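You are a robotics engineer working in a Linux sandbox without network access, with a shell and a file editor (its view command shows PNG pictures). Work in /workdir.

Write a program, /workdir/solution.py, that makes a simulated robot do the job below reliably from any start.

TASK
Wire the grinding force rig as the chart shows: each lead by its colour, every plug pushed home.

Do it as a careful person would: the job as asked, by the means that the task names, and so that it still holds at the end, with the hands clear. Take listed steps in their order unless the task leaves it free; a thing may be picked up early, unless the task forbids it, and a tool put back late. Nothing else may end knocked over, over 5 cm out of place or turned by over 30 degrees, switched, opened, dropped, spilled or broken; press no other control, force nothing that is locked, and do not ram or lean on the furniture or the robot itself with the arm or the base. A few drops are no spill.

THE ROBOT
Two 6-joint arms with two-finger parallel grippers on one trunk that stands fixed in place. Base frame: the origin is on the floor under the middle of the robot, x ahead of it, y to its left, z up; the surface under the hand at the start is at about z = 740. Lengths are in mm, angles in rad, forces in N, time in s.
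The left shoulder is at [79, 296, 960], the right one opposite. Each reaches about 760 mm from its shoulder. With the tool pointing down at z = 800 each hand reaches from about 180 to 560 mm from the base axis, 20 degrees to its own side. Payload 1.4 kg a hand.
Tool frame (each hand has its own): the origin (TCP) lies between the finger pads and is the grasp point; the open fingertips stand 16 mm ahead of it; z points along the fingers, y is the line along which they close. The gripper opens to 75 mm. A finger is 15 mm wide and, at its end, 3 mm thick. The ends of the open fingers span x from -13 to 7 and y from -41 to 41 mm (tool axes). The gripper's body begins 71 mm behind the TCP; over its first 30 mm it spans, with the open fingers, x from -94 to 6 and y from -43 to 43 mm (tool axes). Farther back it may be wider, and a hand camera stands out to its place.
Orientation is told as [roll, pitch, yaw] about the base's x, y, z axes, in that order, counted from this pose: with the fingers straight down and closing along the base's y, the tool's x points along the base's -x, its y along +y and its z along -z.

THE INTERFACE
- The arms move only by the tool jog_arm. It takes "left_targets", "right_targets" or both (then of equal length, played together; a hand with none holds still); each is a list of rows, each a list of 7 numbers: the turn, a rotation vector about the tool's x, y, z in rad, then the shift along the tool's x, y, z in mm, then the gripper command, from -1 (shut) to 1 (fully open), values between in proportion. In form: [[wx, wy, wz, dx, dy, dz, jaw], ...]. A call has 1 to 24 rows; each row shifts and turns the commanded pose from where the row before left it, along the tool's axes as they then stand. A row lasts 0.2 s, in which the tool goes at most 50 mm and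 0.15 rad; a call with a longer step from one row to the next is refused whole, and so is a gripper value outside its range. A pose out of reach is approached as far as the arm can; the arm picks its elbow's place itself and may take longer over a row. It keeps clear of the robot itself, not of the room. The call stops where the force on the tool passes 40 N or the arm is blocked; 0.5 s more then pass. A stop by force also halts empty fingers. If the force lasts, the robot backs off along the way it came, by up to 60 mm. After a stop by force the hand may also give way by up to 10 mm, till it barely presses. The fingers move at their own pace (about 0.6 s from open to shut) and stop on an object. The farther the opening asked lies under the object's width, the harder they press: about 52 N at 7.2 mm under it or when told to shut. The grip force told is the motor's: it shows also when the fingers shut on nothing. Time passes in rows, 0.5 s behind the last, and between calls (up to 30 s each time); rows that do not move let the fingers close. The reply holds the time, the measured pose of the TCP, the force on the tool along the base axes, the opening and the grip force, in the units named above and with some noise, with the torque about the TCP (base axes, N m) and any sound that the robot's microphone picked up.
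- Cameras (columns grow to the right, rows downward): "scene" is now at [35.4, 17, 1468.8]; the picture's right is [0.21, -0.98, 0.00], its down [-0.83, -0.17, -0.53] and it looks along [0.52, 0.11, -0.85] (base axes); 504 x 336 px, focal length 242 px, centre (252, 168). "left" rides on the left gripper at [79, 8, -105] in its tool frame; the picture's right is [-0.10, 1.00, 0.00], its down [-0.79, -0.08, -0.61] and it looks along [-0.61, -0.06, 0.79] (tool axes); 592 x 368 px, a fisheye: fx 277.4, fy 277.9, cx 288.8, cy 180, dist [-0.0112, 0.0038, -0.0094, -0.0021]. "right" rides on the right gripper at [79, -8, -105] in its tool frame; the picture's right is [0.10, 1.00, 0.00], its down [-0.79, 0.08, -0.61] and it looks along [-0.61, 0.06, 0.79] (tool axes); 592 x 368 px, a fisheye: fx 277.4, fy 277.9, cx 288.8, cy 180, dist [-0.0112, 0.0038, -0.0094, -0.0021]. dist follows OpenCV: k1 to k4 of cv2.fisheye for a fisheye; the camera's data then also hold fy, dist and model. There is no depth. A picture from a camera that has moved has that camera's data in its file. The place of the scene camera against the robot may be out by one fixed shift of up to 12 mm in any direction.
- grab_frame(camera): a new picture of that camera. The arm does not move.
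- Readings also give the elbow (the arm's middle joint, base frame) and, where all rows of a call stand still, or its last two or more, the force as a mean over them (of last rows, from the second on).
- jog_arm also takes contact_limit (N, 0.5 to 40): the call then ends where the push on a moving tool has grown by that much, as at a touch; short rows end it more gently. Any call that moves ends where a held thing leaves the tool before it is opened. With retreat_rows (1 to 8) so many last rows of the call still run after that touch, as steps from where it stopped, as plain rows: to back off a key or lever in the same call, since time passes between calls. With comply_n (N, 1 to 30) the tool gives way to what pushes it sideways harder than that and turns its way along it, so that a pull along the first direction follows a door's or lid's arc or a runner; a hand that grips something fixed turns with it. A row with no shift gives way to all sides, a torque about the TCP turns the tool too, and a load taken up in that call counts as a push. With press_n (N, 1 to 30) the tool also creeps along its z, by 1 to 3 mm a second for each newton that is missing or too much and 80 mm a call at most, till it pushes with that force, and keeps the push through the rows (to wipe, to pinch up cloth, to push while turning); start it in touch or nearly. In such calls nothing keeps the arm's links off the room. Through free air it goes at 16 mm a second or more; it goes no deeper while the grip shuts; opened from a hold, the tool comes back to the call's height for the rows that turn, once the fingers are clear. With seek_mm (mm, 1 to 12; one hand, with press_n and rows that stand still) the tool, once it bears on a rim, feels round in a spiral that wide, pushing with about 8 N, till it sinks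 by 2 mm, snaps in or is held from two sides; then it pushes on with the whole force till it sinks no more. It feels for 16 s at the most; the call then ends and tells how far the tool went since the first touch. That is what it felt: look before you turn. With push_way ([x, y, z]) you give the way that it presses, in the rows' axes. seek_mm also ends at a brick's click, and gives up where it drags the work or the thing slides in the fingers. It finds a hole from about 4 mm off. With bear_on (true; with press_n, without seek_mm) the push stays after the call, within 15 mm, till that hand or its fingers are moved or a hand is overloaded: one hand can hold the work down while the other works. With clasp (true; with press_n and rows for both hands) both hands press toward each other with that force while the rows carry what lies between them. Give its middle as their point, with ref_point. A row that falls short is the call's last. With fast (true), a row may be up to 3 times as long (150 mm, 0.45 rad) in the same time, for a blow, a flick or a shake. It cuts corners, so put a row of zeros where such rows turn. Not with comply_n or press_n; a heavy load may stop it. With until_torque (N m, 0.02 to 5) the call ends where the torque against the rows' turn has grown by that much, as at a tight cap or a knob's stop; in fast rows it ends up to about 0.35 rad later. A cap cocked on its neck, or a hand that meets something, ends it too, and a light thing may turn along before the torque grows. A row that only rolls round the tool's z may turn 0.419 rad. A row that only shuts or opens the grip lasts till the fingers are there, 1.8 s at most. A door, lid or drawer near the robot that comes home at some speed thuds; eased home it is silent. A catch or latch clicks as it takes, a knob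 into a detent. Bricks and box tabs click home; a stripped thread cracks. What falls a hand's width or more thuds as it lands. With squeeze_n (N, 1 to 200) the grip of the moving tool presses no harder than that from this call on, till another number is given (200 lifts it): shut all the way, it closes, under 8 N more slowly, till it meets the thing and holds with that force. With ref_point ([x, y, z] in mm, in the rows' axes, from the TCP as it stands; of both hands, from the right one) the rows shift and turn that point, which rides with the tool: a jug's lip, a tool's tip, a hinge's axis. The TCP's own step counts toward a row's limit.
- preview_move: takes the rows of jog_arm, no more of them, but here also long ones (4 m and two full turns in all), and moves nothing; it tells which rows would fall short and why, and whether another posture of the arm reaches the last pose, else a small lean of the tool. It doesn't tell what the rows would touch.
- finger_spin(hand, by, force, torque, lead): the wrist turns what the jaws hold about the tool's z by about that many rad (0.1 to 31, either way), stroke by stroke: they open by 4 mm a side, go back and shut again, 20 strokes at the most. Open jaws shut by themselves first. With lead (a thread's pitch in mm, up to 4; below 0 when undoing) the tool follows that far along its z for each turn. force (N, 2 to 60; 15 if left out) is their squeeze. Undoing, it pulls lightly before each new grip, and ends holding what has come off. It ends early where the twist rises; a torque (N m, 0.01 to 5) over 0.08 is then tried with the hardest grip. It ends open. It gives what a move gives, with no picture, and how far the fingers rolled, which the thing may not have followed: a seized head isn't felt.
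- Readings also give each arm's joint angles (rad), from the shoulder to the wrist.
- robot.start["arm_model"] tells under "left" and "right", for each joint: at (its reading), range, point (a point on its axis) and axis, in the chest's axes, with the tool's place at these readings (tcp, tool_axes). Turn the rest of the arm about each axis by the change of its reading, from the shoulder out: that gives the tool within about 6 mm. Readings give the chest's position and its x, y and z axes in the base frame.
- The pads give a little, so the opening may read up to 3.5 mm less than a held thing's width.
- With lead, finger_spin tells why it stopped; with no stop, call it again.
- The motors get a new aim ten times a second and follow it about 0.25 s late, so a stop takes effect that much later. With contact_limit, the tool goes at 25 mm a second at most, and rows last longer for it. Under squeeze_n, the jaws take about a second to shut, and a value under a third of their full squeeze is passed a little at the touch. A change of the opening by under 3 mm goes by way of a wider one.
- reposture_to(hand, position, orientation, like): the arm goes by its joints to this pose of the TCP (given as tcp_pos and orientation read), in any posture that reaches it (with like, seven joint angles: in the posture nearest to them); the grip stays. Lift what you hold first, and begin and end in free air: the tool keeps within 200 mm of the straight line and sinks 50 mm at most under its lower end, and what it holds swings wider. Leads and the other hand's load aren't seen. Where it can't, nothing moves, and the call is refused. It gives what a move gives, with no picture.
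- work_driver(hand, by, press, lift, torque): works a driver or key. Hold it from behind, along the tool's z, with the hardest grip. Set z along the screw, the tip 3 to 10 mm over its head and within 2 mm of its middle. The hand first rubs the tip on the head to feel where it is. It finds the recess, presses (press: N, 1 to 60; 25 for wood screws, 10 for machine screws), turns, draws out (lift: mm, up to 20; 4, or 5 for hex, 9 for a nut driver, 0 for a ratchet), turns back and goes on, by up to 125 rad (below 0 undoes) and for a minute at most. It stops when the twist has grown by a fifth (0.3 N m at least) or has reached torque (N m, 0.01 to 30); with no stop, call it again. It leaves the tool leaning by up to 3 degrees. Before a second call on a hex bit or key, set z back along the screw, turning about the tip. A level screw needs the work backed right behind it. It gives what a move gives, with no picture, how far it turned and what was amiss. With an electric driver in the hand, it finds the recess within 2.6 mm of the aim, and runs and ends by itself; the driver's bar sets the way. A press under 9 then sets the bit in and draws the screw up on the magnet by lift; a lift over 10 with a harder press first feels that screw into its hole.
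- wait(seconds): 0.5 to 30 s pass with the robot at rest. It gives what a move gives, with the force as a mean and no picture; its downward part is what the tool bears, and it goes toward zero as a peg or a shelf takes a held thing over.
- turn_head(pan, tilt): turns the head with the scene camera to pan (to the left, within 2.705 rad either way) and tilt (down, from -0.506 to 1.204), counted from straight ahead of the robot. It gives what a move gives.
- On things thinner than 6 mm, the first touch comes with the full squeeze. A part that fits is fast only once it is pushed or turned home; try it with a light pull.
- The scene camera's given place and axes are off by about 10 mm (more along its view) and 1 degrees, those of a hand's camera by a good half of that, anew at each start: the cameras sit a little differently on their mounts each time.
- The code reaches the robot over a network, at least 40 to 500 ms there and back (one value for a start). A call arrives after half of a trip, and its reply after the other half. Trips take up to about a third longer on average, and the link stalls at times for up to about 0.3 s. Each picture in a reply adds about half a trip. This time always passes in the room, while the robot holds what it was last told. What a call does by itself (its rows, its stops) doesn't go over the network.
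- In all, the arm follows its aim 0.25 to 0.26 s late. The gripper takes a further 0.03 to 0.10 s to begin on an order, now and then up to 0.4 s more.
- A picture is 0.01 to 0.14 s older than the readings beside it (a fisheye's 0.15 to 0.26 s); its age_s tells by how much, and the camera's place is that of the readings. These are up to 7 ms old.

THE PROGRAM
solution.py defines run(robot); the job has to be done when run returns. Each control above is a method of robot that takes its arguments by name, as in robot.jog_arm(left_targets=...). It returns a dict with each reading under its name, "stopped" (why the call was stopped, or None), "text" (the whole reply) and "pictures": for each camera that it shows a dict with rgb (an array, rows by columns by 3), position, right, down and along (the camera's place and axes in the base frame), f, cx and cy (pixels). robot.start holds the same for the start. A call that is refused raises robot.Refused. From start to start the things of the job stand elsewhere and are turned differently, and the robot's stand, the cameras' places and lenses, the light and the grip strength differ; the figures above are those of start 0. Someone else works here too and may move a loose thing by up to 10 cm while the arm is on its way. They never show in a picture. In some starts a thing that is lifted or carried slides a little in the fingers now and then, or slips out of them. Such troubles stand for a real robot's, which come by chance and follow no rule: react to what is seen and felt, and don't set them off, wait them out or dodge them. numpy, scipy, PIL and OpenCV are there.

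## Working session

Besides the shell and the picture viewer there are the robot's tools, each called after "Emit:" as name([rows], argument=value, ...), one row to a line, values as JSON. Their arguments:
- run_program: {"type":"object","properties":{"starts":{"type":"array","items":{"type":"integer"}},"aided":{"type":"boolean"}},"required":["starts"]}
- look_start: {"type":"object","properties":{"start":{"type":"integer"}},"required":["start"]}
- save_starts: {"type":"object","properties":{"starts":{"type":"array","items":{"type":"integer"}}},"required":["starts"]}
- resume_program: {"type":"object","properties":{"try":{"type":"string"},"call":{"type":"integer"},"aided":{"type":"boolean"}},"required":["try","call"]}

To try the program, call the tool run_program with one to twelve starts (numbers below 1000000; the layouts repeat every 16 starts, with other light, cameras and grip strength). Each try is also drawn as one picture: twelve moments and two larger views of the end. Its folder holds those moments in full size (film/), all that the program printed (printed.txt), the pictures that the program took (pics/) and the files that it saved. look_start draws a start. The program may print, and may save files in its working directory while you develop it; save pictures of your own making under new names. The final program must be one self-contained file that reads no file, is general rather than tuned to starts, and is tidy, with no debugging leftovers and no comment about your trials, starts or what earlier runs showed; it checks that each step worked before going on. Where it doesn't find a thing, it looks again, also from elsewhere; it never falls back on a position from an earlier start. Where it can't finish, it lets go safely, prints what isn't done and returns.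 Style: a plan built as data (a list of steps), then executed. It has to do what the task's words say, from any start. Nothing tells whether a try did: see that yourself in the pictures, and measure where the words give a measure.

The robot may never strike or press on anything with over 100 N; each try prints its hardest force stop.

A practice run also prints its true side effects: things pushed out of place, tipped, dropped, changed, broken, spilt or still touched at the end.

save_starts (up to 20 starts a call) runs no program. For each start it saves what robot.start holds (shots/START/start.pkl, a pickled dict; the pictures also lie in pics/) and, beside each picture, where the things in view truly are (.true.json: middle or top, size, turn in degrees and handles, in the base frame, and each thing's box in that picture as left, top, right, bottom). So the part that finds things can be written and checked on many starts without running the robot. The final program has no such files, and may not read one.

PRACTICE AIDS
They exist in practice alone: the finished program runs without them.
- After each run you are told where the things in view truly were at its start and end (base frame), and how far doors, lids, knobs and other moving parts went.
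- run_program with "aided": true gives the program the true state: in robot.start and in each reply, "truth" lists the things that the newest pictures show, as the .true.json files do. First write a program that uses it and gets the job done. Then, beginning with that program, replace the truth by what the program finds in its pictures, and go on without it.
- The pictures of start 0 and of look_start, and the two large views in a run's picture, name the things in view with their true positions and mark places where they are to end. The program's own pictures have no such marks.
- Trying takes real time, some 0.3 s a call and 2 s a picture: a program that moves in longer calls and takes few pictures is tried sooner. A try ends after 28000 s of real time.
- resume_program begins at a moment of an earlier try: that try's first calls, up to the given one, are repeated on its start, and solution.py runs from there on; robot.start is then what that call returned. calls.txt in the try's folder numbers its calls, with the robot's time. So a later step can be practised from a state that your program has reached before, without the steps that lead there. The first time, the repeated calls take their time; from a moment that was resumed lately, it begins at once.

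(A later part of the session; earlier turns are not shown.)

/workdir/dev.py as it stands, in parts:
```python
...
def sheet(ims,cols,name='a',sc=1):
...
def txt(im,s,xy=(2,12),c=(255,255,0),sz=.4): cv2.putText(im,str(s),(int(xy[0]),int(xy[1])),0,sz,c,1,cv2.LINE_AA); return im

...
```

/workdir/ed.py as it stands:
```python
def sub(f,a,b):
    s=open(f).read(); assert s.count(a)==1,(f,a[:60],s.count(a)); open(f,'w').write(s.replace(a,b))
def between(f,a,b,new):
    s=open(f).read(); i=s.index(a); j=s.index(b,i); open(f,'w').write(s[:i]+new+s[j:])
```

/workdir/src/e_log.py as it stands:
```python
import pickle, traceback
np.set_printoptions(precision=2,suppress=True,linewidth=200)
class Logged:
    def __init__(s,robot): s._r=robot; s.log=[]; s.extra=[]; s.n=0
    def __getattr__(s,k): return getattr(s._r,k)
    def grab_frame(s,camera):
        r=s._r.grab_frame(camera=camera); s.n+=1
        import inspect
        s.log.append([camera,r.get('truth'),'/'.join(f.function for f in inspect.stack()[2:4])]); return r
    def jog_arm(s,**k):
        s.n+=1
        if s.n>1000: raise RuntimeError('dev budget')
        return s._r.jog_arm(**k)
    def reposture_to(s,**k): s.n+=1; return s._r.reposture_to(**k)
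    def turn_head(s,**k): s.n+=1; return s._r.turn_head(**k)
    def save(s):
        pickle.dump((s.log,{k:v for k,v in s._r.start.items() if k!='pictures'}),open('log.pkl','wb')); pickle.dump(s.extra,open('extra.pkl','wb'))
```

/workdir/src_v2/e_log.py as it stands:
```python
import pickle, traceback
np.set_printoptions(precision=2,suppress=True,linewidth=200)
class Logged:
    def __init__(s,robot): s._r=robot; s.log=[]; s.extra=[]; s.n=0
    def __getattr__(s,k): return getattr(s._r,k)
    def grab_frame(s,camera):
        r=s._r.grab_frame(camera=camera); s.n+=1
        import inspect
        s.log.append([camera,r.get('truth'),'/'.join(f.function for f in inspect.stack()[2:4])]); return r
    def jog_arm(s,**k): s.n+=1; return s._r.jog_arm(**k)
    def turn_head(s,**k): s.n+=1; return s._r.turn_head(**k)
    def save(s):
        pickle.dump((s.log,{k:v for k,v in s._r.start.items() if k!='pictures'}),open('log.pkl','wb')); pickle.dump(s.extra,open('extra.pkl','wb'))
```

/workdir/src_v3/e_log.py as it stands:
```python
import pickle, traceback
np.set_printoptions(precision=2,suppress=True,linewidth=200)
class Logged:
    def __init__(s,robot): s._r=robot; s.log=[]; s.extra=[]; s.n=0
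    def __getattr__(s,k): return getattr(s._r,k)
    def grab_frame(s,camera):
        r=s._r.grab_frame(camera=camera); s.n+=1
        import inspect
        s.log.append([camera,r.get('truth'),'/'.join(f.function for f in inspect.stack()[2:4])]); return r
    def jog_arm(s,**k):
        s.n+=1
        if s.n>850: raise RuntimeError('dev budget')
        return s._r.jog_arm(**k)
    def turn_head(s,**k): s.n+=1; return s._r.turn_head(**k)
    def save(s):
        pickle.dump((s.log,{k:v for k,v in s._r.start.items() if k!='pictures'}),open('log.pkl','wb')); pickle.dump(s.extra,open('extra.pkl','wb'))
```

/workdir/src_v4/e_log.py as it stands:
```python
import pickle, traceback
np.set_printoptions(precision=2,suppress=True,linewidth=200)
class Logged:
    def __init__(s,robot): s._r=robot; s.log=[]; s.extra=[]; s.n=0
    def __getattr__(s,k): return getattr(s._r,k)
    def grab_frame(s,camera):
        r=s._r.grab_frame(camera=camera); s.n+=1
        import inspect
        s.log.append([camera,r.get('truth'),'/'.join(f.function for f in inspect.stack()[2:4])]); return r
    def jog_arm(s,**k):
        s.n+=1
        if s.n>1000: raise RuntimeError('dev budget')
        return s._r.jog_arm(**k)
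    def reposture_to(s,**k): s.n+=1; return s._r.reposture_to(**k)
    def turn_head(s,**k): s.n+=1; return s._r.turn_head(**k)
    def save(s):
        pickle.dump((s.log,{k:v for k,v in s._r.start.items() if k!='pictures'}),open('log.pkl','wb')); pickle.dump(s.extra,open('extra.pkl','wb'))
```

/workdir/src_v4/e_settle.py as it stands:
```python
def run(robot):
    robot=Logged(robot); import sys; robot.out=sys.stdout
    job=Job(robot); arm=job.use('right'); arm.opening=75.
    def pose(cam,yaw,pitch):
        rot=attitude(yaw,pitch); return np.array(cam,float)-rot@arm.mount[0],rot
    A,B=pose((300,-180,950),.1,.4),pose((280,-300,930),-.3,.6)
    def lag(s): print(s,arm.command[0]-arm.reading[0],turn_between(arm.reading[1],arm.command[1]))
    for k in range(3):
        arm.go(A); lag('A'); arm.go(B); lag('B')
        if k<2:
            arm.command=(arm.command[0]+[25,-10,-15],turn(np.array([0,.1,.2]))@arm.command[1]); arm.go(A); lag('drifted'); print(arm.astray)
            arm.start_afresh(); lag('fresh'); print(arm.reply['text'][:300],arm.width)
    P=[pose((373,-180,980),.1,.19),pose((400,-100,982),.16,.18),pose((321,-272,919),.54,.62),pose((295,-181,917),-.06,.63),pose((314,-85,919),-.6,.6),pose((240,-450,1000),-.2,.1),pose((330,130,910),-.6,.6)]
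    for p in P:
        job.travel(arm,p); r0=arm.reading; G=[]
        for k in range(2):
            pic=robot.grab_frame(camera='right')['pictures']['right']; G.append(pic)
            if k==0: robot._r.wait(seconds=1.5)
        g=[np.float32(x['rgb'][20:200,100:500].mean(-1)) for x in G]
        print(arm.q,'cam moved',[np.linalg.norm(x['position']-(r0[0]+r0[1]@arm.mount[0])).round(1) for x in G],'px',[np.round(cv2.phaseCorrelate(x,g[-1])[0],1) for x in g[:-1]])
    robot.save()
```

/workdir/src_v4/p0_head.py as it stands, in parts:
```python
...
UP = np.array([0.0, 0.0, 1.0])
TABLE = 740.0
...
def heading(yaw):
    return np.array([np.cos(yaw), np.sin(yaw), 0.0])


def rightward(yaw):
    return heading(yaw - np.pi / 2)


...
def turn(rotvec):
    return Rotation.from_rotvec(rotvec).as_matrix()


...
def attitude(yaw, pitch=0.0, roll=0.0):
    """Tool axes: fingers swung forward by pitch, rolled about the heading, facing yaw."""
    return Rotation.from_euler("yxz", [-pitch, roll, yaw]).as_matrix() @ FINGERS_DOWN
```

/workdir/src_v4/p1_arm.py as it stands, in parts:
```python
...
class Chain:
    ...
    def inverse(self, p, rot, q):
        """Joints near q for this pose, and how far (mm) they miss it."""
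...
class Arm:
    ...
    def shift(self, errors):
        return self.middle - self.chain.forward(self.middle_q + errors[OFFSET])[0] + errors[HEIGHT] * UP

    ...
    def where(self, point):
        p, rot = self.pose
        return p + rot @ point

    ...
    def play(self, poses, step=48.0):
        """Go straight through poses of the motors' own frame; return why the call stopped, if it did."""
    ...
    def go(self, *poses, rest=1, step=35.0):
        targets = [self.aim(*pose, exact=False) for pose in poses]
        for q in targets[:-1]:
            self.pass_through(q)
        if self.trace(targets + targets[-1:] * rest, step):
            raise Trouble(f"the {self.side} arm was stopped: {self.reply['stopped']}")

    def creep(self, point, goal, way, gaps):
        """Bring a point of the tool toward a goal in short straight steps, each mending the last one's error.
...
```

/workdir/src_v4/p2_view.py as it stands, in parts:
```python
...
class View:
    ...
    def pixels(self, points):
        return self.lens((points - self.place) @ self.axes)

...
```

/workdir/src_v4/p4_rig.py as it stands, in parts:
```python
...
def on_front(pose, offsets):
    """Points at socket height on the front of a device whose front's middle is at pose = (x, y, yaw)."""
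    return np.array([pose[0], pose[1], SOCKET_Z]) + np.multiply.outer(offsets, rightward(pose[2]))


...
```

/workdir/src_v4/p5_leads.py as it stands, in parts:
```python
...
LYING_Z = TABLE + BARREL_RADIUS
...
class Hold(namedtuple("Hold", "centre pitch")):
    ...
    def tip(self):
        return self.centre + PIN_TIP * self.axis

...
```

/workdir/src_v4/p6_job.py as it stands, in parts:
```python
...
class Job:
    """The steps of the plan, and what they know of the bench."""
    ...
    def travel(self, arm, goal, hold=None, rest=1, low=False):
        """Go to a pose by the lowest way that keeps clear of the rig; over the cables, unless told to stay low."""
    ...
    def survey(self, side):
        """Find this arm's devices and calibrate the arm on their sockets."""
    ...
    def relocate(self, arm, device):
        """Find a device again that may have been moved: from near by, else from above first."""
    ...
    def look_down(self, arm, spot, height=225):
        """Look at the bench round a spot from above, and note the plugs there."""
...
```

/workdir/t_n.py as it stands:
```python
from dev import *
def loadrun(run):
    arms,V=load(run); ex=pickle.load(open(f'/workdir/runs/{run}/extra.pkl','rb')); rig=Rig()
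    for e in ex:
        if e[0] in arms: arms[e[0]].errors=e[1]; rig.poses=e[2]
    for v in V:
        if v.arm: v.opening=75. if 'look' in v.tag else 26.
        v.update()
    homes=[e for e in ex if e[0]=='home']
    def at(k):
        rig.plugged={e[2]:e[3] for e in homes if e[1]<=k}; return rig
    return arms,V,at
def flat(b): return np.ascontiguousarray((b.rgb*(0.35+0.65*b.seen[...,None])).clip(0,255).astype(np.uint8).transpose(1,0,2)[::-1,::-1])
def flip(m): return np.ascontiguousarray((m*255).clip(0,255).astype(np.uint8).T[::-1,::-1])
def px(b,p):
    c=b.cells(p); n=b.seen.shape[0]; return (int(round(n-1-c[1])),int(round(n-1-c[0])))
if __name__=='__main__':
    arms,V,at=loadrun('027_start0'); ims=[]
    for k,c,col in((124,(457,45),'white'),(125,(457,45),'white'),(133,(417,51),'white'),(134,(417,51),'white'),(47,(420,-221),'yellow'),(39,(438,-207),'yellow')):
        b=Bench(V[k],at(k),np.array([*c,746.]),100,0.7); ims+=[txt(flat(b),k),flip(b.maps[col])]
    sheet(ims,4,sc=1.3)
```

View /workdir/v/a.png

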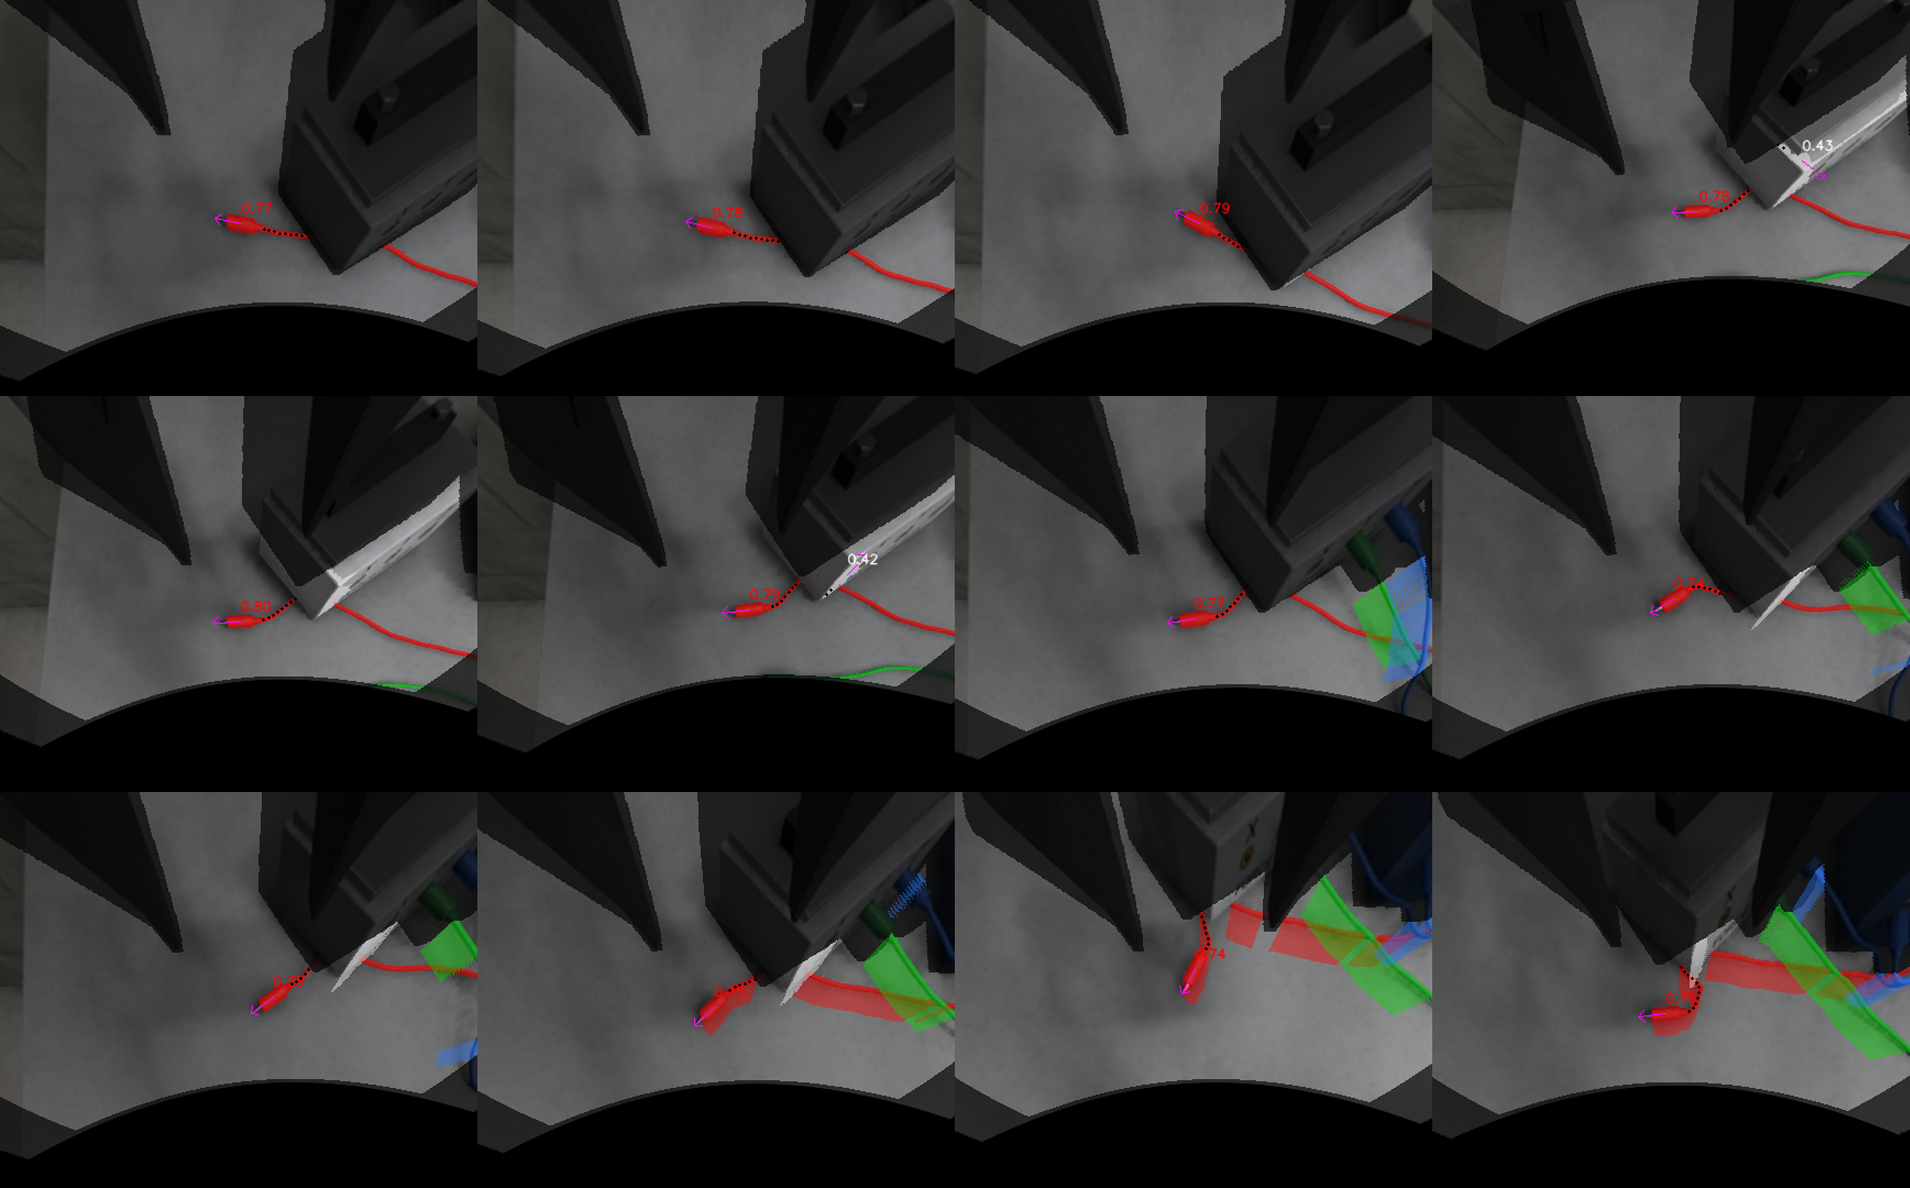

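```bash
cd /workdir && grep -v lag runs/035_start54/trace.txt | cut -c1-200 | sed -n 1,210p | grep -v -E 'hold|clutter|ring score'
```

```text
left 8 12 [0.28 0.44 0.79 1.35] {'force plate': array([517.33, 230.89,   0.32]), 'amplifier': array([465.05, -11.75,   0.06])}
{'red': [([424.0, -78.0], -91, 0.73), ([436.0, 329.0], 88, 0.69)], 'green': [([245.0, -166.0], -106, 0.79), ([359.0, 219.0], 79, 0.7)], 'blue': [([345.0, 13.0], -67, 0.78), ([380.0, 394.0], 83, 0.69)]
right 11 28 [0.37 0.69 0.75 1.03] {'force plate': array([517.33, 230.89,   0.32]), 'amplifier': array([462.68, -11.1 ,   0.07]), 'logger': array([ 442.82, -237.37,   -0.01]), 'heat probe': array([ 445
{'red': [([424.0, -78.0], -91, 0.73), ([436.0, 329.0], 88, 0.69)], 'green': [([245.0, -166.0], -106, 0.79), ([359.0, 219.0], 79, 0.7)], 'blue': [([343.0, 12.0], -67, 0.71), ([380.0, 394.0], 83, 0.69)]
red ('force plate', 'X') [435.18 329.89 746.  ] 89 0.72617656 call 55 pic 25
   near 6.3 -1.4 0.4 0.78373444
   down [0.59 0.31 2.93] -2.5 [-1.7, -0.8, 5.9] [ -2.82   0.67 -12.65]
   ring [ 0.   -0.01  0.58] [1.07 0.75 0.  ]
   ring [-0.08  0.25  1.36] [0.19 1.38 0.  ]
   before [-5.2   0.54  0.14] 11.7
   in [-0.2  -0.37  0.29] 11.7
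   push 6 [ 4.16 -0.22  1.26] 11.7
      ! 85 heard: snap
   push 8.5 [8.76 0.19 1.94] 11.7
   rest [6.48 0.13 0.68] 11.7
   seated red 0.82 -0.26
red ('amplifier', 'B') [423.74 -94.41 746.  ] -76 0.7374347 call 91 pic 31
   near 1.2 -1.1 -0.1 0.8251046
   down [0.2  0.29 1.99] -2.5 [-2.3, 2.8, 5.2] [ -0.78   2.95 -13.03]
   down [ 0.   -0.45  1.77] -2.5 [-3.6, 5.0, 8.0] [ -0.15   4.44 -18.74]
   ring [ 0.01 -0.2   0.13] [3.55 1.84 0.  ]
   ring [ 0.01 -0.18  0.48] [ 0.99 -0.42  0.  ]
   before [-3.4   0.55  0.74] 11.8
   in [ 0.51 -0.3   0.24] 11.8
   push 6 [5.65 0.08 0.99] 11.8
      ! 124 heard: snap
   push 8.5 [10.1  -0.06  1.23] 11.8
   rest [ 8.37 -0.26  0.76] 11.8
   seated red 0.82 -0.49
yellow ('logger', 'HEAT') [ 364.23 -220.58  746.  ] 106 0.735915 call 131 pic 37
   near 3.7 -2.5 1.0 0.78203017
   down [ 1.14 -0.16  2.55] -2.5 [-1.3, -0.1, 6.0] [ -4.6   -0.22 -11.56]
   ring [ 0.    0.01 -0.89] [-1.1   0.27  0.  ]
   ring [-0.01 -0.43 -0.94] [-0.17 -1.15  0.  ]
   before [-3.78  0.44  0.01] 11.7
   in [1.86 0.19 0.08] 11.7
   push 6 [ 5.68 -0.47  0.73] 11.7
   push 8.5 [ 9.16 -0.41  1.48] 11.7
      ! 162 heard: snap
      ! 162 stopped in row 8 (right hand): the arm was blocked; the commanded pose is now the measured one
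   push 10.5 [ 9.57 -0.39  0.35] 11.7
   rest [ 9.3  -0.53  0.3 ] 11.7
   seated yellow 0.94 -0.32
yellow ('heat probe', 'OUT') [ 472.61 -490.13  746.  ] -70 0.7640238 call 168 pic 43
   SHIFT yellow (np.float64(40.5), Pinch(cost=np.float64(10.5), spot=array([ 472.61, -490.13,  746.  ]), yaw=np.float64(-1.2182907054863252), reach=0.0, grasp=Grasp(yaw=np.float64(-1.2182907054863252)
   down [ 2.16 -0.13 -0.58] -2.5 [-0.4, -0.7, 1.2] [-3.09  3.89 -6.79]
   down [ 0.13  0.91 -3.22] -5 [-1.4, 0.1, 1.7] [-3.81  2.73 -7.78]
   width 12.0
yellow ('heat probe', 'OUT') [ 361.78 -474.23  746.  ] -60 0.68435615 call 191 pic 46
   near 0.8 -0.3 -3.2 0.7133808
   down [-0.45 -0.1   0.97] -2.5 [-3.8, 3.3, 9.0] [-4.96  0.36 -8.25]
   ring [-0.    0.03 -1.98] [-1.37  1.33  0.  ]
   ring [-0.    0.01 -1.67] [-1.    0.14  0.  ]
   before [-5.23 -0.47  0.14] 11.7
   in [-2.52 -0.21 -3.13] 11.7
   push 6 [-0.65  0.85 -0.55] 11.7
   push 8.5 [0.66 0.96 0.79] 11.7
   rest [-1.93  0.99 -0.66] 11.7
   out [-21.06  -0.85  -7.17] 11.7
   ring [-0.    0.01 -0.95] [-0.85  0.08  0.  ]
   before [-4.07  0.7   0.76] 11.7
   in [ 0.3  -0.12  0.23] 11.7
   push 6 [4.84 1.09 1.02] 11.7
      ! 238 heard: snap
   push 8.5 [8.23 1.58 1.55] 11.7
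   rest [6.52 0.62 0.19] 11.7
   seated yellow 1.0 -0.27
white ('amplifier', 'OUT') [ 414.45 -207.95  746.  ] 90 0.81600463 call 244 pic 54
   SHIFT white (np.float64(51.69436802675439), Pinch(cost=np.float64(31.5), spot=array([ 414.45, -207.95,  746.  ]), yaw=np.float64(1.5727293514043907), reach=0.0, grasp=Grasp(yaw=np.float64(1.5727293
   down [0.15 0.17 1.8 ] -2.5 [-6.5, 0.1, 8.9] [-1.53 -0.04 -9.48]
   down [0.04 0.23 1.4 ] -2.5 [-9.5, 0.6, 12.8] [ -0.32   0.02 -12.27]
   width 12.2
   relocate logger
   moved [ 0.47 -0.1   0.03]
white ('amplifier', 'OUT') [ 339.15 -179.72  746.  ] 91 0.8015543 call 274 pic 61
   near 7.6 -2.1 -0.1 0.7098554
   down [-0.7  -0.14  3.88] -2.5 [-4.2, -5.3, 16.5] [ -5.11   1.49 -13.36]
   ring [ 0.01 -0.14 -1.29] [-2.31 -2.83  0.  ]
   ring [-0.    0.02 -1.34] [-1.44 -1.09  0.  ]
   before [-4.2   0.17  0.63] 11.7
   in [-2.05  0.66 -2.88] 11.7
   push 6 [0.05 1.22 0.86] 11.7
   push 8.5 [0.9  1.39 1.09] 11.7
   rest [-2.68 -0.5  -0.12] 11.7
   out [-16.23   3.84  -8.17] 11.7
   ring [-0.01  0.09 -0.13] [-0.67  1.22  0.  ]
   before [-4.61 -0.02 -0.54] 11.7
   in [-0.06  0.33  0.43] 11.7
   push 6 [5.29 0.12 2.19] 11.7
      ! 321 heard: snap
   push 8.5 [9.94 0.63 1.78] 11.7
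   rest [8.13 0.61 1.  ] 11.7
   seated white 0.88 -0.43
   relocate logger
   moved [-1.73  0.26  0.  ]
   relocate logger
   moved [0.2  0.21 0.  ]
   relocate logger
   moved [-0.31 -0.17  0.  ]
white ('logger', 'FORCE') [ 341.89 -330.16  746.  ] -81 0.7703672 call 353 pic 82
   SHIFT white (np.float64(39.17443712417154), Pinch(cost=np.float64(12.25), spot=array([ 334.87, -281.67,  746.  ]), yaw=np.float64(-1.4725864730142508), reach=49.0, grasp=Grasp(yaw=np.float64(1.6690
   down [0.28 0.01 2.73] -2.5 [-2.7, 0.3, 9.5] [-6.71 -1.64 -9.96]
   width 1.8
   relocate logger
   moved [ 1.96 -0.52  0.  ]
white ('logger', 'FORCE') [ 310.55 -287.66  746.  ] -79 0.7825019 call 378 pic 88
   near 6.0 2.3 1.5 0.6461479
   down [ 0.53 -0.29  4.19] -2.5 [-4.0, 3.9, 15.9] [ -8.13  -2.31 -13.76]
   ring [-0.    0.03 -0.39] [-0.21 -0.62  0.  ]
   ring [-0.    0.13 -0.53] [-0.38 -0.39  0.  ]
   before [-5.92 -0.2  -1.1 ] 11.7
   in [ 1.9  -0.46  1.23] 11.7
   push 6 [ 7.34 -0.3   2.48] 11.7
      ! 408 heard: snap
   push 8.5 [12.15 -0.09  2.4 ] 11.7
   rest [10.05 -0.97  1.38] 11.7
   seated white 0.88 -0.36
blue ('amplifier', 'A') [343.96  11.35 746.  ] -67 0.79817116 call 415 pic 94
blue ('force plate', 'Z') [379.88 395.33 746.  ] 83 0.7526369 call 417 pic 95
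   near 5.6 -1.9 -0.3 0.76898915
   down [-0.11  0.8   4.2 ] -2.5 [-2.0, -3.1, 9.0] [ -6.53   0.83 -12.39]
   ring [ 0.08 -0.26  0.59] [-1.83 -0.52  0.  ]
   ring [-0.04  0.13  0.98] [1.41 1.8  0.  ]
   before [-5.6  -0.88 -0.87] 11.7
   in [0.64 0.97 0.07] 11.7
   push 6 [6.25 1.5  0.54] 11.7
      ! 447 heard: snap
   push 8.5 [10.6   1.34  1.12] 11.7
   rest [ 8.68  0.85 -0.17] 11.7
   seated blue 0.76 -1.2
blue ('amplifier', 'A') [327.66 -19.77 746.  ] -53 0.8189015 call 453 pic 101
   near 2.2 2.7 0.1 0.8098935
   down [-0.25 -0.04  2.97] -2.5 [-3.6, 5.4, 12.3] [-5.26  1.09 -8.65]
   ring [ 0.01 -0.13  0.47] [4.07 2.93 0.  ]
   ring [ 0.   -0.06  0.08] [ 1.39 -0.01  0.  ]
   before [-3.85 -0.26  1.07] 11.7
   in [ 1.33 -0.26  0.89] 11.7
      ! 482 heard: snap
   push 6 [9.79 0.32 1.36] 11.7
   rest [8.69 0.05 0.85] 11.7
   seated blue 1.0 -2.21
green ('force plate', 'Y') [358.04 221.65 746.  ] 80 0.74212873 call 488 pic 107
green ('amplifier', 'C') [ 243.71 -166.49  746.  ] -106 0.6793525 call 490 pic 108
   near 3.7 1.4 -1.4 0.7681803
   down [-0.09  0.4   3.1 ] -2.5 [-1.8, 4.3, 6.6] [ -6.84   0.49 -10.45]
   ring [ 0.   -0.01 -0.07] [-0.05 -0.26  0.  ]
   ring [-0.    0.   -0.04] [-0.03  0.04  0.  ]
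```

```bash
cd /workdir && cat > t_bar.py <<'E'
from t_n import *
arms,V,at=loadrun('032_start36'); rig=at(0); pose=rig.poses['force plate']; print(rig.poses)
ims=[]
def P(u,v,w): return np.array([pose[0],pose[1],TABLE])+u*rightward(pose[2])+v*heading(pose[2])+w*UP
boxes=eval(sys.argv[1])
for k in (0,1,2,3,4,24):
    v=V[k]; S=4
    c=v.pixels(P(0,55,70)); x0,y0=np.clip((c-[80,60]).astype(int),0,[592-160,368-120])
    im=cv2.resize(np.clip(v.rgb[y0:y0+120,x0:x0+160]*1.5,0,255).astype(np.uint8),None,fx=S,fy=S,interpolation=cv2.INTER_CUBIC)
    for (l,r,n,f,lo,hi) in boxes:
        for a,b in combinations(product((l,r),(n,f),(lo,hi)),2):
            if sum(x!=y for x,y in zip(a,b))==1:
                q=(v.pixels(np.linspace(P(*a),P(*b),12))-[x0,y0]+.5)*S
                for t in q: cv2.circle(im,tuple(map(int,t)),1,(0,255,0),-1)
    ims.append(txt(np.ascontiguousarray(im[::-1,::-1]),k))
sheet(ims,3)
E
python3 t_bar.py "[(-85,85,0,110,0,66),(-60,60,45,65,80,93)]"
```

```text
{'force plate': array([557.96, 356.49,   0.58]), 'amplifier': array([526.11, 123.64,  -0.01]), 'logger': array([514.83, -85.04,   0.05]), 'heat probe': array([ 554.97, -250.81,    0.  ])}
```

View /workdir/v/a.png

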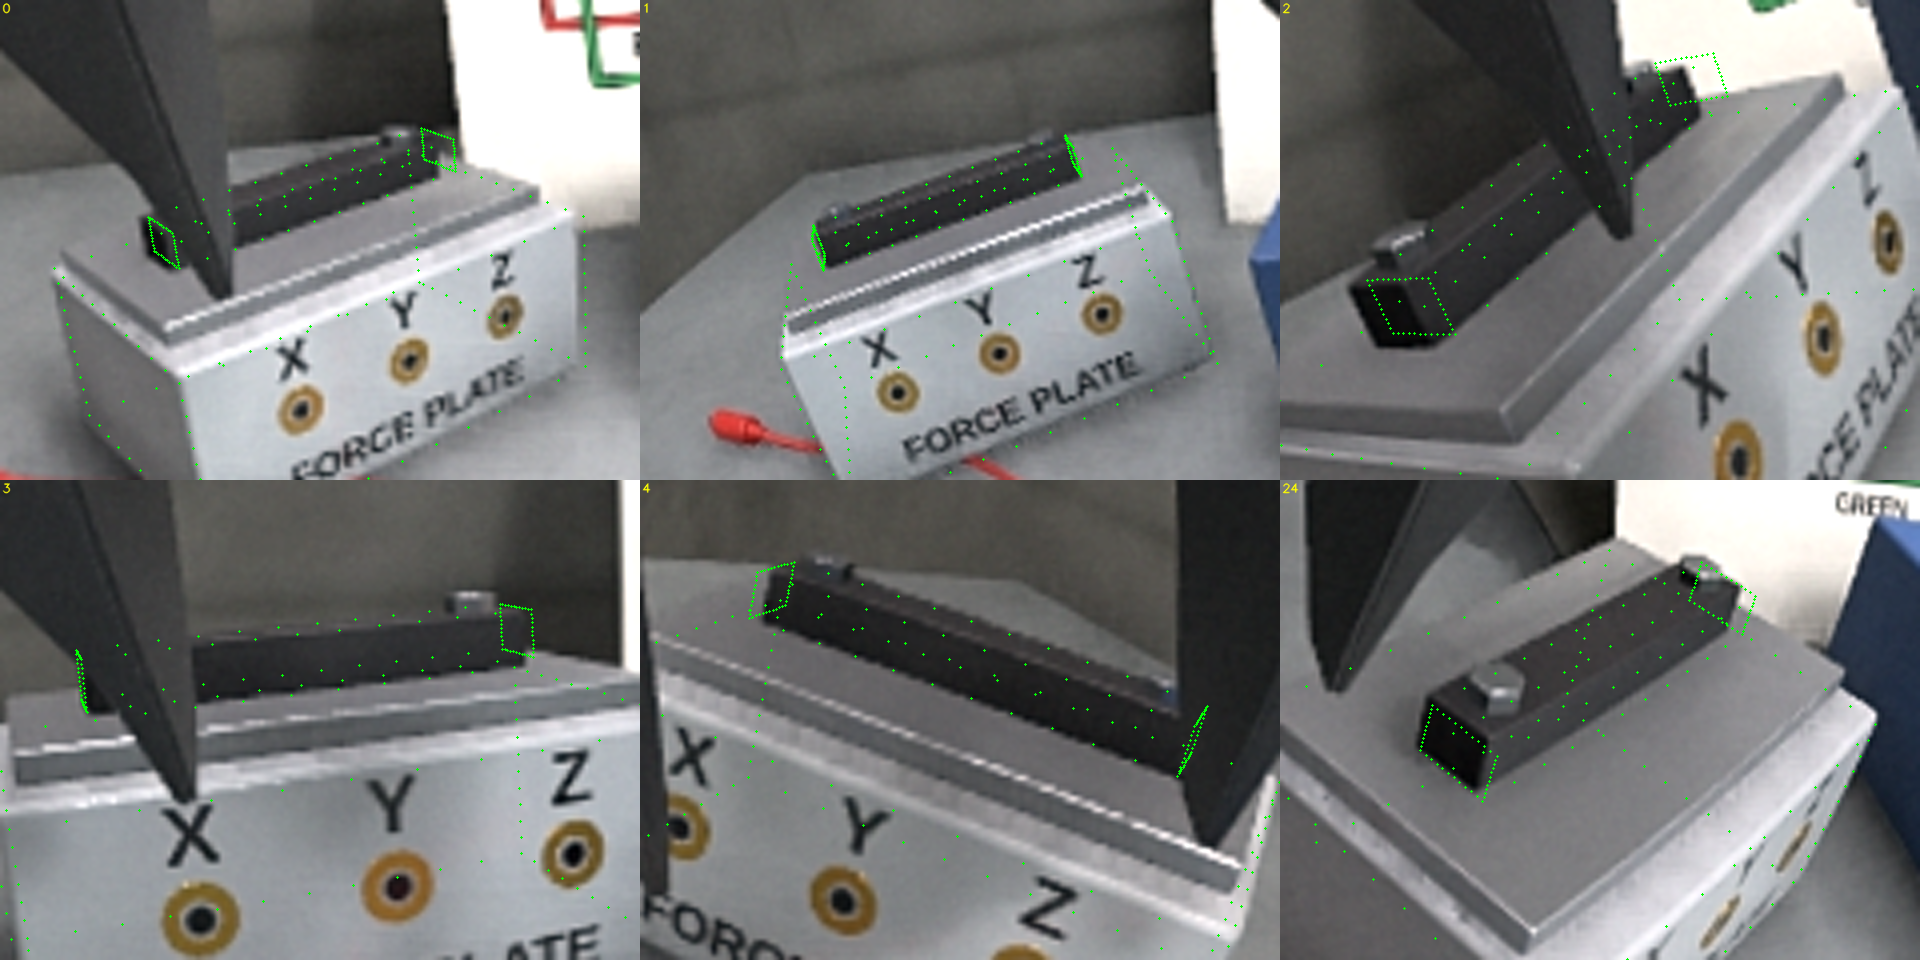

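```bash
cd /workdir && cat > t_bar2.py <<'E'
from t_n import *
arms,V,at=loadrun('032_start36'); rig=at(0); pose=rig.poses['force plate']; arm=arms['left']
def P(u,v,w): return np.array([pose[0],pose[1],TABLE])+u*rightward(pose[2])+v*heading(pose[2])+w*UP
piv=P(85,55,0)
for sw in (0,-0.15,-0.33):
  R=turn(sw*UP)
  for u in (-35,):
    for about in (-np.pi/2,np.pi/2):
      for roll in (0,0.1,-0.1,0.2,-0.2):
        row=[]
        for pitch in (-0.6,-0.3,0,0.3,0.65,0.9):
            rot=attitude(pose[2]+about+sw,pitch,roll); tip=piv+R@(P(u,55,84+12*(sw!=0))-piv)
            p=tip-rot@np.array([0,0,14.])
            b,miss=arm.chain.inverse(p-arm.shift(arm.errors),rot,arm.chain.home)
            row.append('%5.2f/%4.0f'%(b[2],miss))
        print(sw,u,round(about,1),roll,tip.round(),row)
E
python3 t_bar2.py
```

```text
0 -35 -1.6 0 [585. 416. 824.] [' 0.74/ 240', ' 0.74/ 207', ' 0.74/ 169', ' 0.74/  54', ' 0.93/   0', ' 1.06/   0']
0 -35 -1.6 0.1 [585. 416. 824.] [' 0.74/ 221', ' 0.74/ 181', ' 0.74/  71', ' 0.94/   0', ' 1.17/   0', ' 1.25/   0']
0 -35 -1.6 -0.1 [585. 416. 824.] [' 0.74/ 258', ' 0.74/ 232', ' 0.74/ 201', ' 0.74/ 164', ' 0.74/  51', ' 0.81/   0']
0 -35 -1.6 0.2 [585. 416. 824.] [' 0.74/ 202', ' 0.74/ 137', ' 0.89/   0', ' 1.18/   0', ' 1.36/   0', ' 1.41/   0']
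0 -35 -1.6 -0.2 [585. 416. 824.] [' 0.74/ 277', ' 0.74/ 256', ' 0.74/ 230', ' 0.74/ 198', ' 0.74/ 153', ' 0.74/  90']
0 -35 1.6 0 [585. 416. 824.] [' 1.04/   0', ' 0.92/   0', ' 0.74/  35', ' 0.74/ 133', ' 0.74/ 194', ' 0.74/ 244']
0 -35 1.6 0.1 [585. 416. 824.] [' 0.81/   0', ' 0.74/  53', ' 0.74/ 132', ' 0.74/ 174', ' 0.74/ 223', ' 0.74/ 263']
0 -35 1.6 -0.1 [585. 416. 824.] [' 1.22/   0', ' 1.15/   0', ' 0.97/   0', ' 0.74/  51', ' 0.74/ 162', ' 0.74/ 224']
0 -35 1.6 0.2 [585. 416. 824.] [' 0.74/  75', ' 0.74/ 131', ' 0.74/ 172', ' 0.74/ 209', ' 0.74/ 250', ' 0.74/ 283']
0 -35 1.6 -0.2 [585. 416. 824.] [' 1.37/   0', ' 1.33/   0', ' 1.20/   0', ' 0.94/   0', ' 0.74/ 129', ' 0.74/ 205']
-0.15 -35 -1.6 0 [601. 425. 836.] [' 0.74/ 237', ' 0.74/ 217', ' 0.74/ 196', ' 0.74/ 175', ' 0.74/ 138', ' 0.74/ 129']
-0.15 -35 -1.6 0.1 [601. 425. 836.] [' 0.74/ 217', ' 0.74/ 190', ' 0.74/ 138', ' 0.74/  53', ' 0.74/   3', ' 0.74/  15']
-0.15 -35 -1.6 -0.1 [601. 425. 836.] [' 0.74/ 257', ' 0.74/ 243', ' 0.74/ 227', ' 0.74/ 209', ' 0.74/ 186', ' 0.74/ 170']
-0.15 -35 -1.6 0.2 [601. 425. 836.] [' 0.74/ 196', ' 0.74/ 130', ' 0.74/   0', ' 0.96/   0', ' 1.03/   0', ' 0.99/   0']
-0.15 -35 -1.6 -0.2 [601. 425. 836.] [' 0.74/ 276', ' 0.74/ 267', ' 0.74/ 256', ' 0.74/ 240', ' 0.74/ 217', ' 0.74/ 200']
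-0.15 -35 1.6 0 [601. 425. 836.] [' 0.74/ 116', ' 0.74/ 131', ' 0.74/ 157', ' 0.74/ 178', ' 0.74/ 205', ' 0.74/ 233']
-0.15 -35 1.6 0.1 [601. 425. 836.] [' 0.74/ 162', ' 0.74/ 176', ' 0.74/ 194', ' 0.74/ 214', ' 0.74/ 236', ' 0.74/ 257']
-0.15 -35 1.6 -0.1 [601. 425. 836.] [' 0.74/  20', ' 0.74/   7', ' 0.74/  45', ' 0.74/ 126', ' 0.74/ 170', ' 0.74/ 209']
-0.15 -35 1.6 0.2 [601. 425. 836.] [' 0.74/ 188', ' 0.74/ 207', ' 0.74/ 227', ' 0.74/ 246', ' 0.74/ 265', ' 0.74/ 279']
-0.15 -35 1.6 -0.2 [601. 425. 836.] [' 0.95/   0', ' 1.01/   0', ' 0.97/   0', ' 0.79/   0', ' 0.74/ 132', ' 0.74/ 184']
-0.33 -35 -1.6 0 [621. 432. 836.] [' 0.74/ 236', ' 0.74/ 231', ' 0.74/ 228', ' 0.74/ 226', ' 0.74/ 226', ' 0.74/ 229']
-0.33 -35 -1.6 0.1 [621. 432. 836.] [' 0.74/ 216', ' 0.74/ 204', ' 0.74/ 196', ' 0.74/ 192', ' 0.74/ 194', ' 0.74/ 201']
-0.33 -35 -1.6 -0.1 [621. 432. 836.] [' 0.74/ 256', ' 0.74/ 257', ' 0.74/ 258', ' 0.74/ 257', ' 0.74/ 255', ' 0.74/ 255']
-0.33 -35 -1.6 0.2 [621. 432. 836.] [' 0.74/ 195', ' 0.74/ 117', ' 0.74/  66', ' 0.74/  59', ' 0.74/ 116', ' 0.74/ 171']
-0.33 -35 -1.6 -0.2 [621. 432. 836.] [' 0.74/ 276', ' 0.74/ 281', ' 0.74/ 285', ' 0.74/ 285', ' 0.74/ 282', ' 0.74/ 279']
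-0.33 -35 1.6 0 [621. 432. 836.] [' 0.74/ 234', ' 0.74/ 229', ' 0.74/ 227', ' 0.74/ 226', ' 0.74/ 227', ' 0.74/ 231']
-0.33 -35 1.6 0.1 [621. 432. 836.] [' 0.74/ 254', ' 0.74/ 255', ' 0.74/ 257', ' 0.74/ 257', ' 0.74/ 256', ' 0.74/ 256']
-0.33 -35 1.6 -0.1 [621. 432. 836.] [' 0.74/ 213', ' 0.74/ 202', ' 0.74/ 195', ' 0.74/ 192', ' 0.74/ 195', ' 0.74/ 203']
-0.33 -35 1.6 0.2 [621. 432. 836.] [' 0.74/ 274', ' 0.74/ 280', ' 0.74/ 284', ' 0.74/ 285', ' 0.74/ 283', ' 0.74/ 281']
-0.33 -35 1.6 -0.2 [621. 432. 836.] [' 0.74/ 193', ' 0.74/ 111', ' 0.74/  63', ' 0.74/  61', ' 0.74/ 123', ' 0.74/ 173']
```

```bash
cd /workdir && cat mk.sh; cat > src/e_push.py <<'E'
def _exp(robot):
    job=Job(robot); job.survey('left'); arm=job.arms['left']; rig=job.rig; dev='force plate'
    first=rig.poses[dev].copy()
    corner=on_front(first,-85.0)*[1,1,0]+LYING_Z*UP
    job.look_down(arm,corner)
    for step in range(4):
        pose=rig.poses[dev]; yaw=pose[2]
        spot=on_front(pose,-68.0)-15*UP
        rot=attitude(yaw,0.9); tip=np.array([0,0,16.])
        arm.opening=0.0
        job.travel(arm,(spot-25*heading(yaw)-rot@tip,rot))
        print(arm.creep(tip,spot,heading(yaw),(15,8,3,-2,-7,-12,-17,-22)),arm.reply['left_force'],arm.where(tip)-spot)
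        arm.go((spot-25*heading(yaw)-rot@tip,rot))
        job.relocate(arm,dev)
        print('pose',rig.poses[dev]-first, 'centre', rig.poses[dev][:2]+55*heading(rig.poses[dev][2])[:2]-first[:2]-55*heading(first[2])[:2])
        job.look_down(arm,corner); print('pic',len(robot.log)-1)
def run(robot):
    robot=Logged(robot); import sys; robot.out=sys.stdout
    try: _exp(robot)
    except Exception: traceback.print_exc()
    robot.save()
E
./mk.sh push
```

```text
#!/bin/bash
cd /workdir; cat src/p*.py src/e_log.py src/e_$1.py > solution.py; python3 -m pyflakes solution.py 2>/dev/null | head; python3 -c "import solution"
```

Emit:
run_program(starts=[4], aided=true)

```text
start 4: the program ran to its end; ended at 109 s after 91 calls; force stops 0; side effects: none; picture: runs/037_start4/film.png
truly, at the start (base frame, mm): red lead middle [523.0, 335.0, 742.0]; red plug middle [565.0, 536.0, 746.0], turned -11.0 degrees; red plug middle [481.0, 135.0, 746.0], turned -12.0 degrees; green lead middle [419.0, 265.0, 742.0]; green plug middle [420.0, 469.0, 746.0], turned 0.0 degrees; green plug middle [418.0, 60.0, 746.0], turned 0.0 degrees; blue lead middle [354.0, 337.0, 742.0]; blue plug middle [392.0, 538.0, 746.0], turned -11.0 degrees; blue plug middle [315.0, 136.0, 746.0], turned -11.0 degrees; white lead middle [350.0, -122.0, 742.0]; white plug middle [343.0, 22.0, 746.0], turned 3.0 degrees; white plug middle [358.0, -267.0, 746.0], turned 3.0 degrees; yellow lead middle [385.0, -54.0, 742.0]; yellow plug middle [375.0, 90.0, 746.0], turned 4.0 degrees; yellow plug middle [394.0, -199.0, 746.0], turned 4.0 degrees; logger middle [576.0, -83.0, 782.0], turned -87.0 degrees
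truly, at the end (base frame, mm): red lead middle [523.0, 335.0, 742.0]; red plug middle [565.0, 536.0, 746.0], turned -11.0 degrees; red plug middle [481.0, 135.0, 746.0], turned -12.0 degrees; green lead middle [419.0, 265.0, 742.0]; green plug middle [420.0, 469.0, 746.0], turned 0.0 degrees; green plug middle [418.0, 60.0, 746.0], turned 0.0 degrees; blue lead middle [354.0, 337.0, 742.0]; blue plug middle [392.0, 538.0, 746.0], turned -11.0 degrees; blue plug middle [315.0, 136.0, 746.0], turned -11.0 degrees; white lead middle [350.0, -122.0, 742.0]; white plug middle [343.0, 22.0, 746.0], turned 3.0 degrees; white plug middle [358.0, -267.0, 746.0], turned 3.0 degrees; yellow lead middle [385.0, -54.0, 742.0]; yellow plug middle [375.0, 90.0, 746.0], turned 4.0 degrees; yellow plug middle [394.0, -199.0, 746.0], turned 4.0 degrees; force plate middle [607.0, 388.0, 790.0], turned -56.0 degrees
      lag [-0.2 -0.3  0.1] [-0.   -0.01 -0.  ]
      lag [ 1.  -0.7 -0.5] [0. 0. 0.]
      lag [ 4.3  1.7 -0.4] [ 0.   -0.01 -0.01]
      lag [-0.6 -0.9  0.5] [ 0.   -0.    0.01]
      lag [ 0.8 -1.4 -2.7] [-0.    0.01  0.  ]
      lag [-3.4 -0.7  0.6] [-0.    0.   -0.01]
      lag [ 1.3 -0.7 -1.7] [ 0. -0.  0.]
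      lag [-0.9 -2.5 -2.9] [-0.    0.01 -0.01]
left 8 14 [0.3  0.41 0.42 0.49] {'force plate': array([559.59, 355.78,   0.58]), 'amplifier': array([526.04, 121.93,  -0.01])}
      lag [ 0.6 -0.3 -4. ] [-0.    0.01 -0.01]
(np.float64(27.539436307563), np.float64(6.512127312460068)) [-6.7, -5.3, 2.2] [-4.86 -2.69 -6.5 ]
   relocate force plate
      lag [ 0.1 -1.8 -3.8] [-0.  0. -0.]
      lag [1.1 1.5 3.3] [-0.   -0.02 -0.  ]
      lag [2.4 1.5 2.7] [-0.   -0.01 -0.  ]
   moved [0.18 1.11 0.  ]
pose [0.18 1.11 0.  ] centre [0.05 1.31]
      lag [-0.5  3.3 -3.9] [0.   0.01 0.01]
pic 12
(np.float64(27.680312937068617), np.float64(6.177964896523366)) [-8.2, -5.4, 2.8] [-4.92 -2.86 -6.17]
   relocate force plate
      lag [ 1.4 -2.1 -3.6] [-0.    0.01 -0.  ]
      lag [0.8 1.3 2.8] [-0.   -0.01  0.  ]
      lag [2.3 1.8 3.1] [ 0.   -0.01 -0.  ]
   moved [-0.16 -0.15  0.  ]
pose [0.02 0.96 0.  ] centre [-0.12  1.18]
      lag [-1.2  3.3 -4.5] [0.   0.01 0.01]
pic 16
(np.float64(27.446578103717567), np.float64(6.768377896090126)) [-6.3, -4.6, 1.7] [-4.83 -2.56 -6.75]
   relocate force plate
      lag [ 1.8 -1.5 -2.2] [ 0.  0. -0.]
      lag [1.3 1.3 3.3] [ 0.   -0.01  0.  ]
      lag [2.5 1.5 2.6] [ 0.   -0.01 -0.  ]
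   moved [ 0.23 -0.1   0.  ]
pose [0.26 0.86 0.01] centre [0.1  1.09]
      lag [-0.1  3.6 -3.9] [0.   0.01 0.01]
pic 20
(np.float64(27.758181774298357), np.float64(6.442163246836633)) [-8.1, -4.6, 2.3] [-5.03 -2.83 -6.43]
   relocate force plate
      lag [ 1.1 -1.8 -3.7] [ 0.    0.01 -0.  ]
      lag [1.1 1.6 3.4] [ 0.   -0.01  0.  ]
      lag [2.7 2.2 3.9] [ 0.   -0.01 -0.  ]
   moved [0.18 0.11 0.  ]
pose [0.43 0.97 0.01] centre [0.23 1.28]
      lag [-0.7  3.7 -3.9] [0.01 0.01 0.01]
pic 24
```

```bash
cd /workdir && python3 - <<'E'
from ed import *
sub('src/e_push.py',"""        print(arm.creep(tip,spot,heading(yaw),(15,8,3,-2,-7,-12,-17,-22)),arm.reply['left_force'],arm.where(tip)-spot)
""","""        arm.creep(tip,spot,heading(yaw),(15,8))
        for _ in range(25):
            short,aside=arm.creep(tip,spot,heading(yaw),(-15,))if False else (0,0)
            err=spot+15*heading(yaw)-arm.where(tip); ahead=err@heading(yaw)
            print('  ',round(ahead,1),err-ahead*heading(yaw),arm.reply['left_force'],arm.command[0]-arm.reading[0])
            if ahead<2: break
            if arm.play([(arm.command[0]+min(ahead,7)*heading(yaw)+0.3*(err-ahead*heading(yaw)),arm.command[1])]): print('stop'); break
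""")
sub('src/e_push.py',"range(4)","range(3)")
E
./mk.sh push
```

```text
(no output)
```

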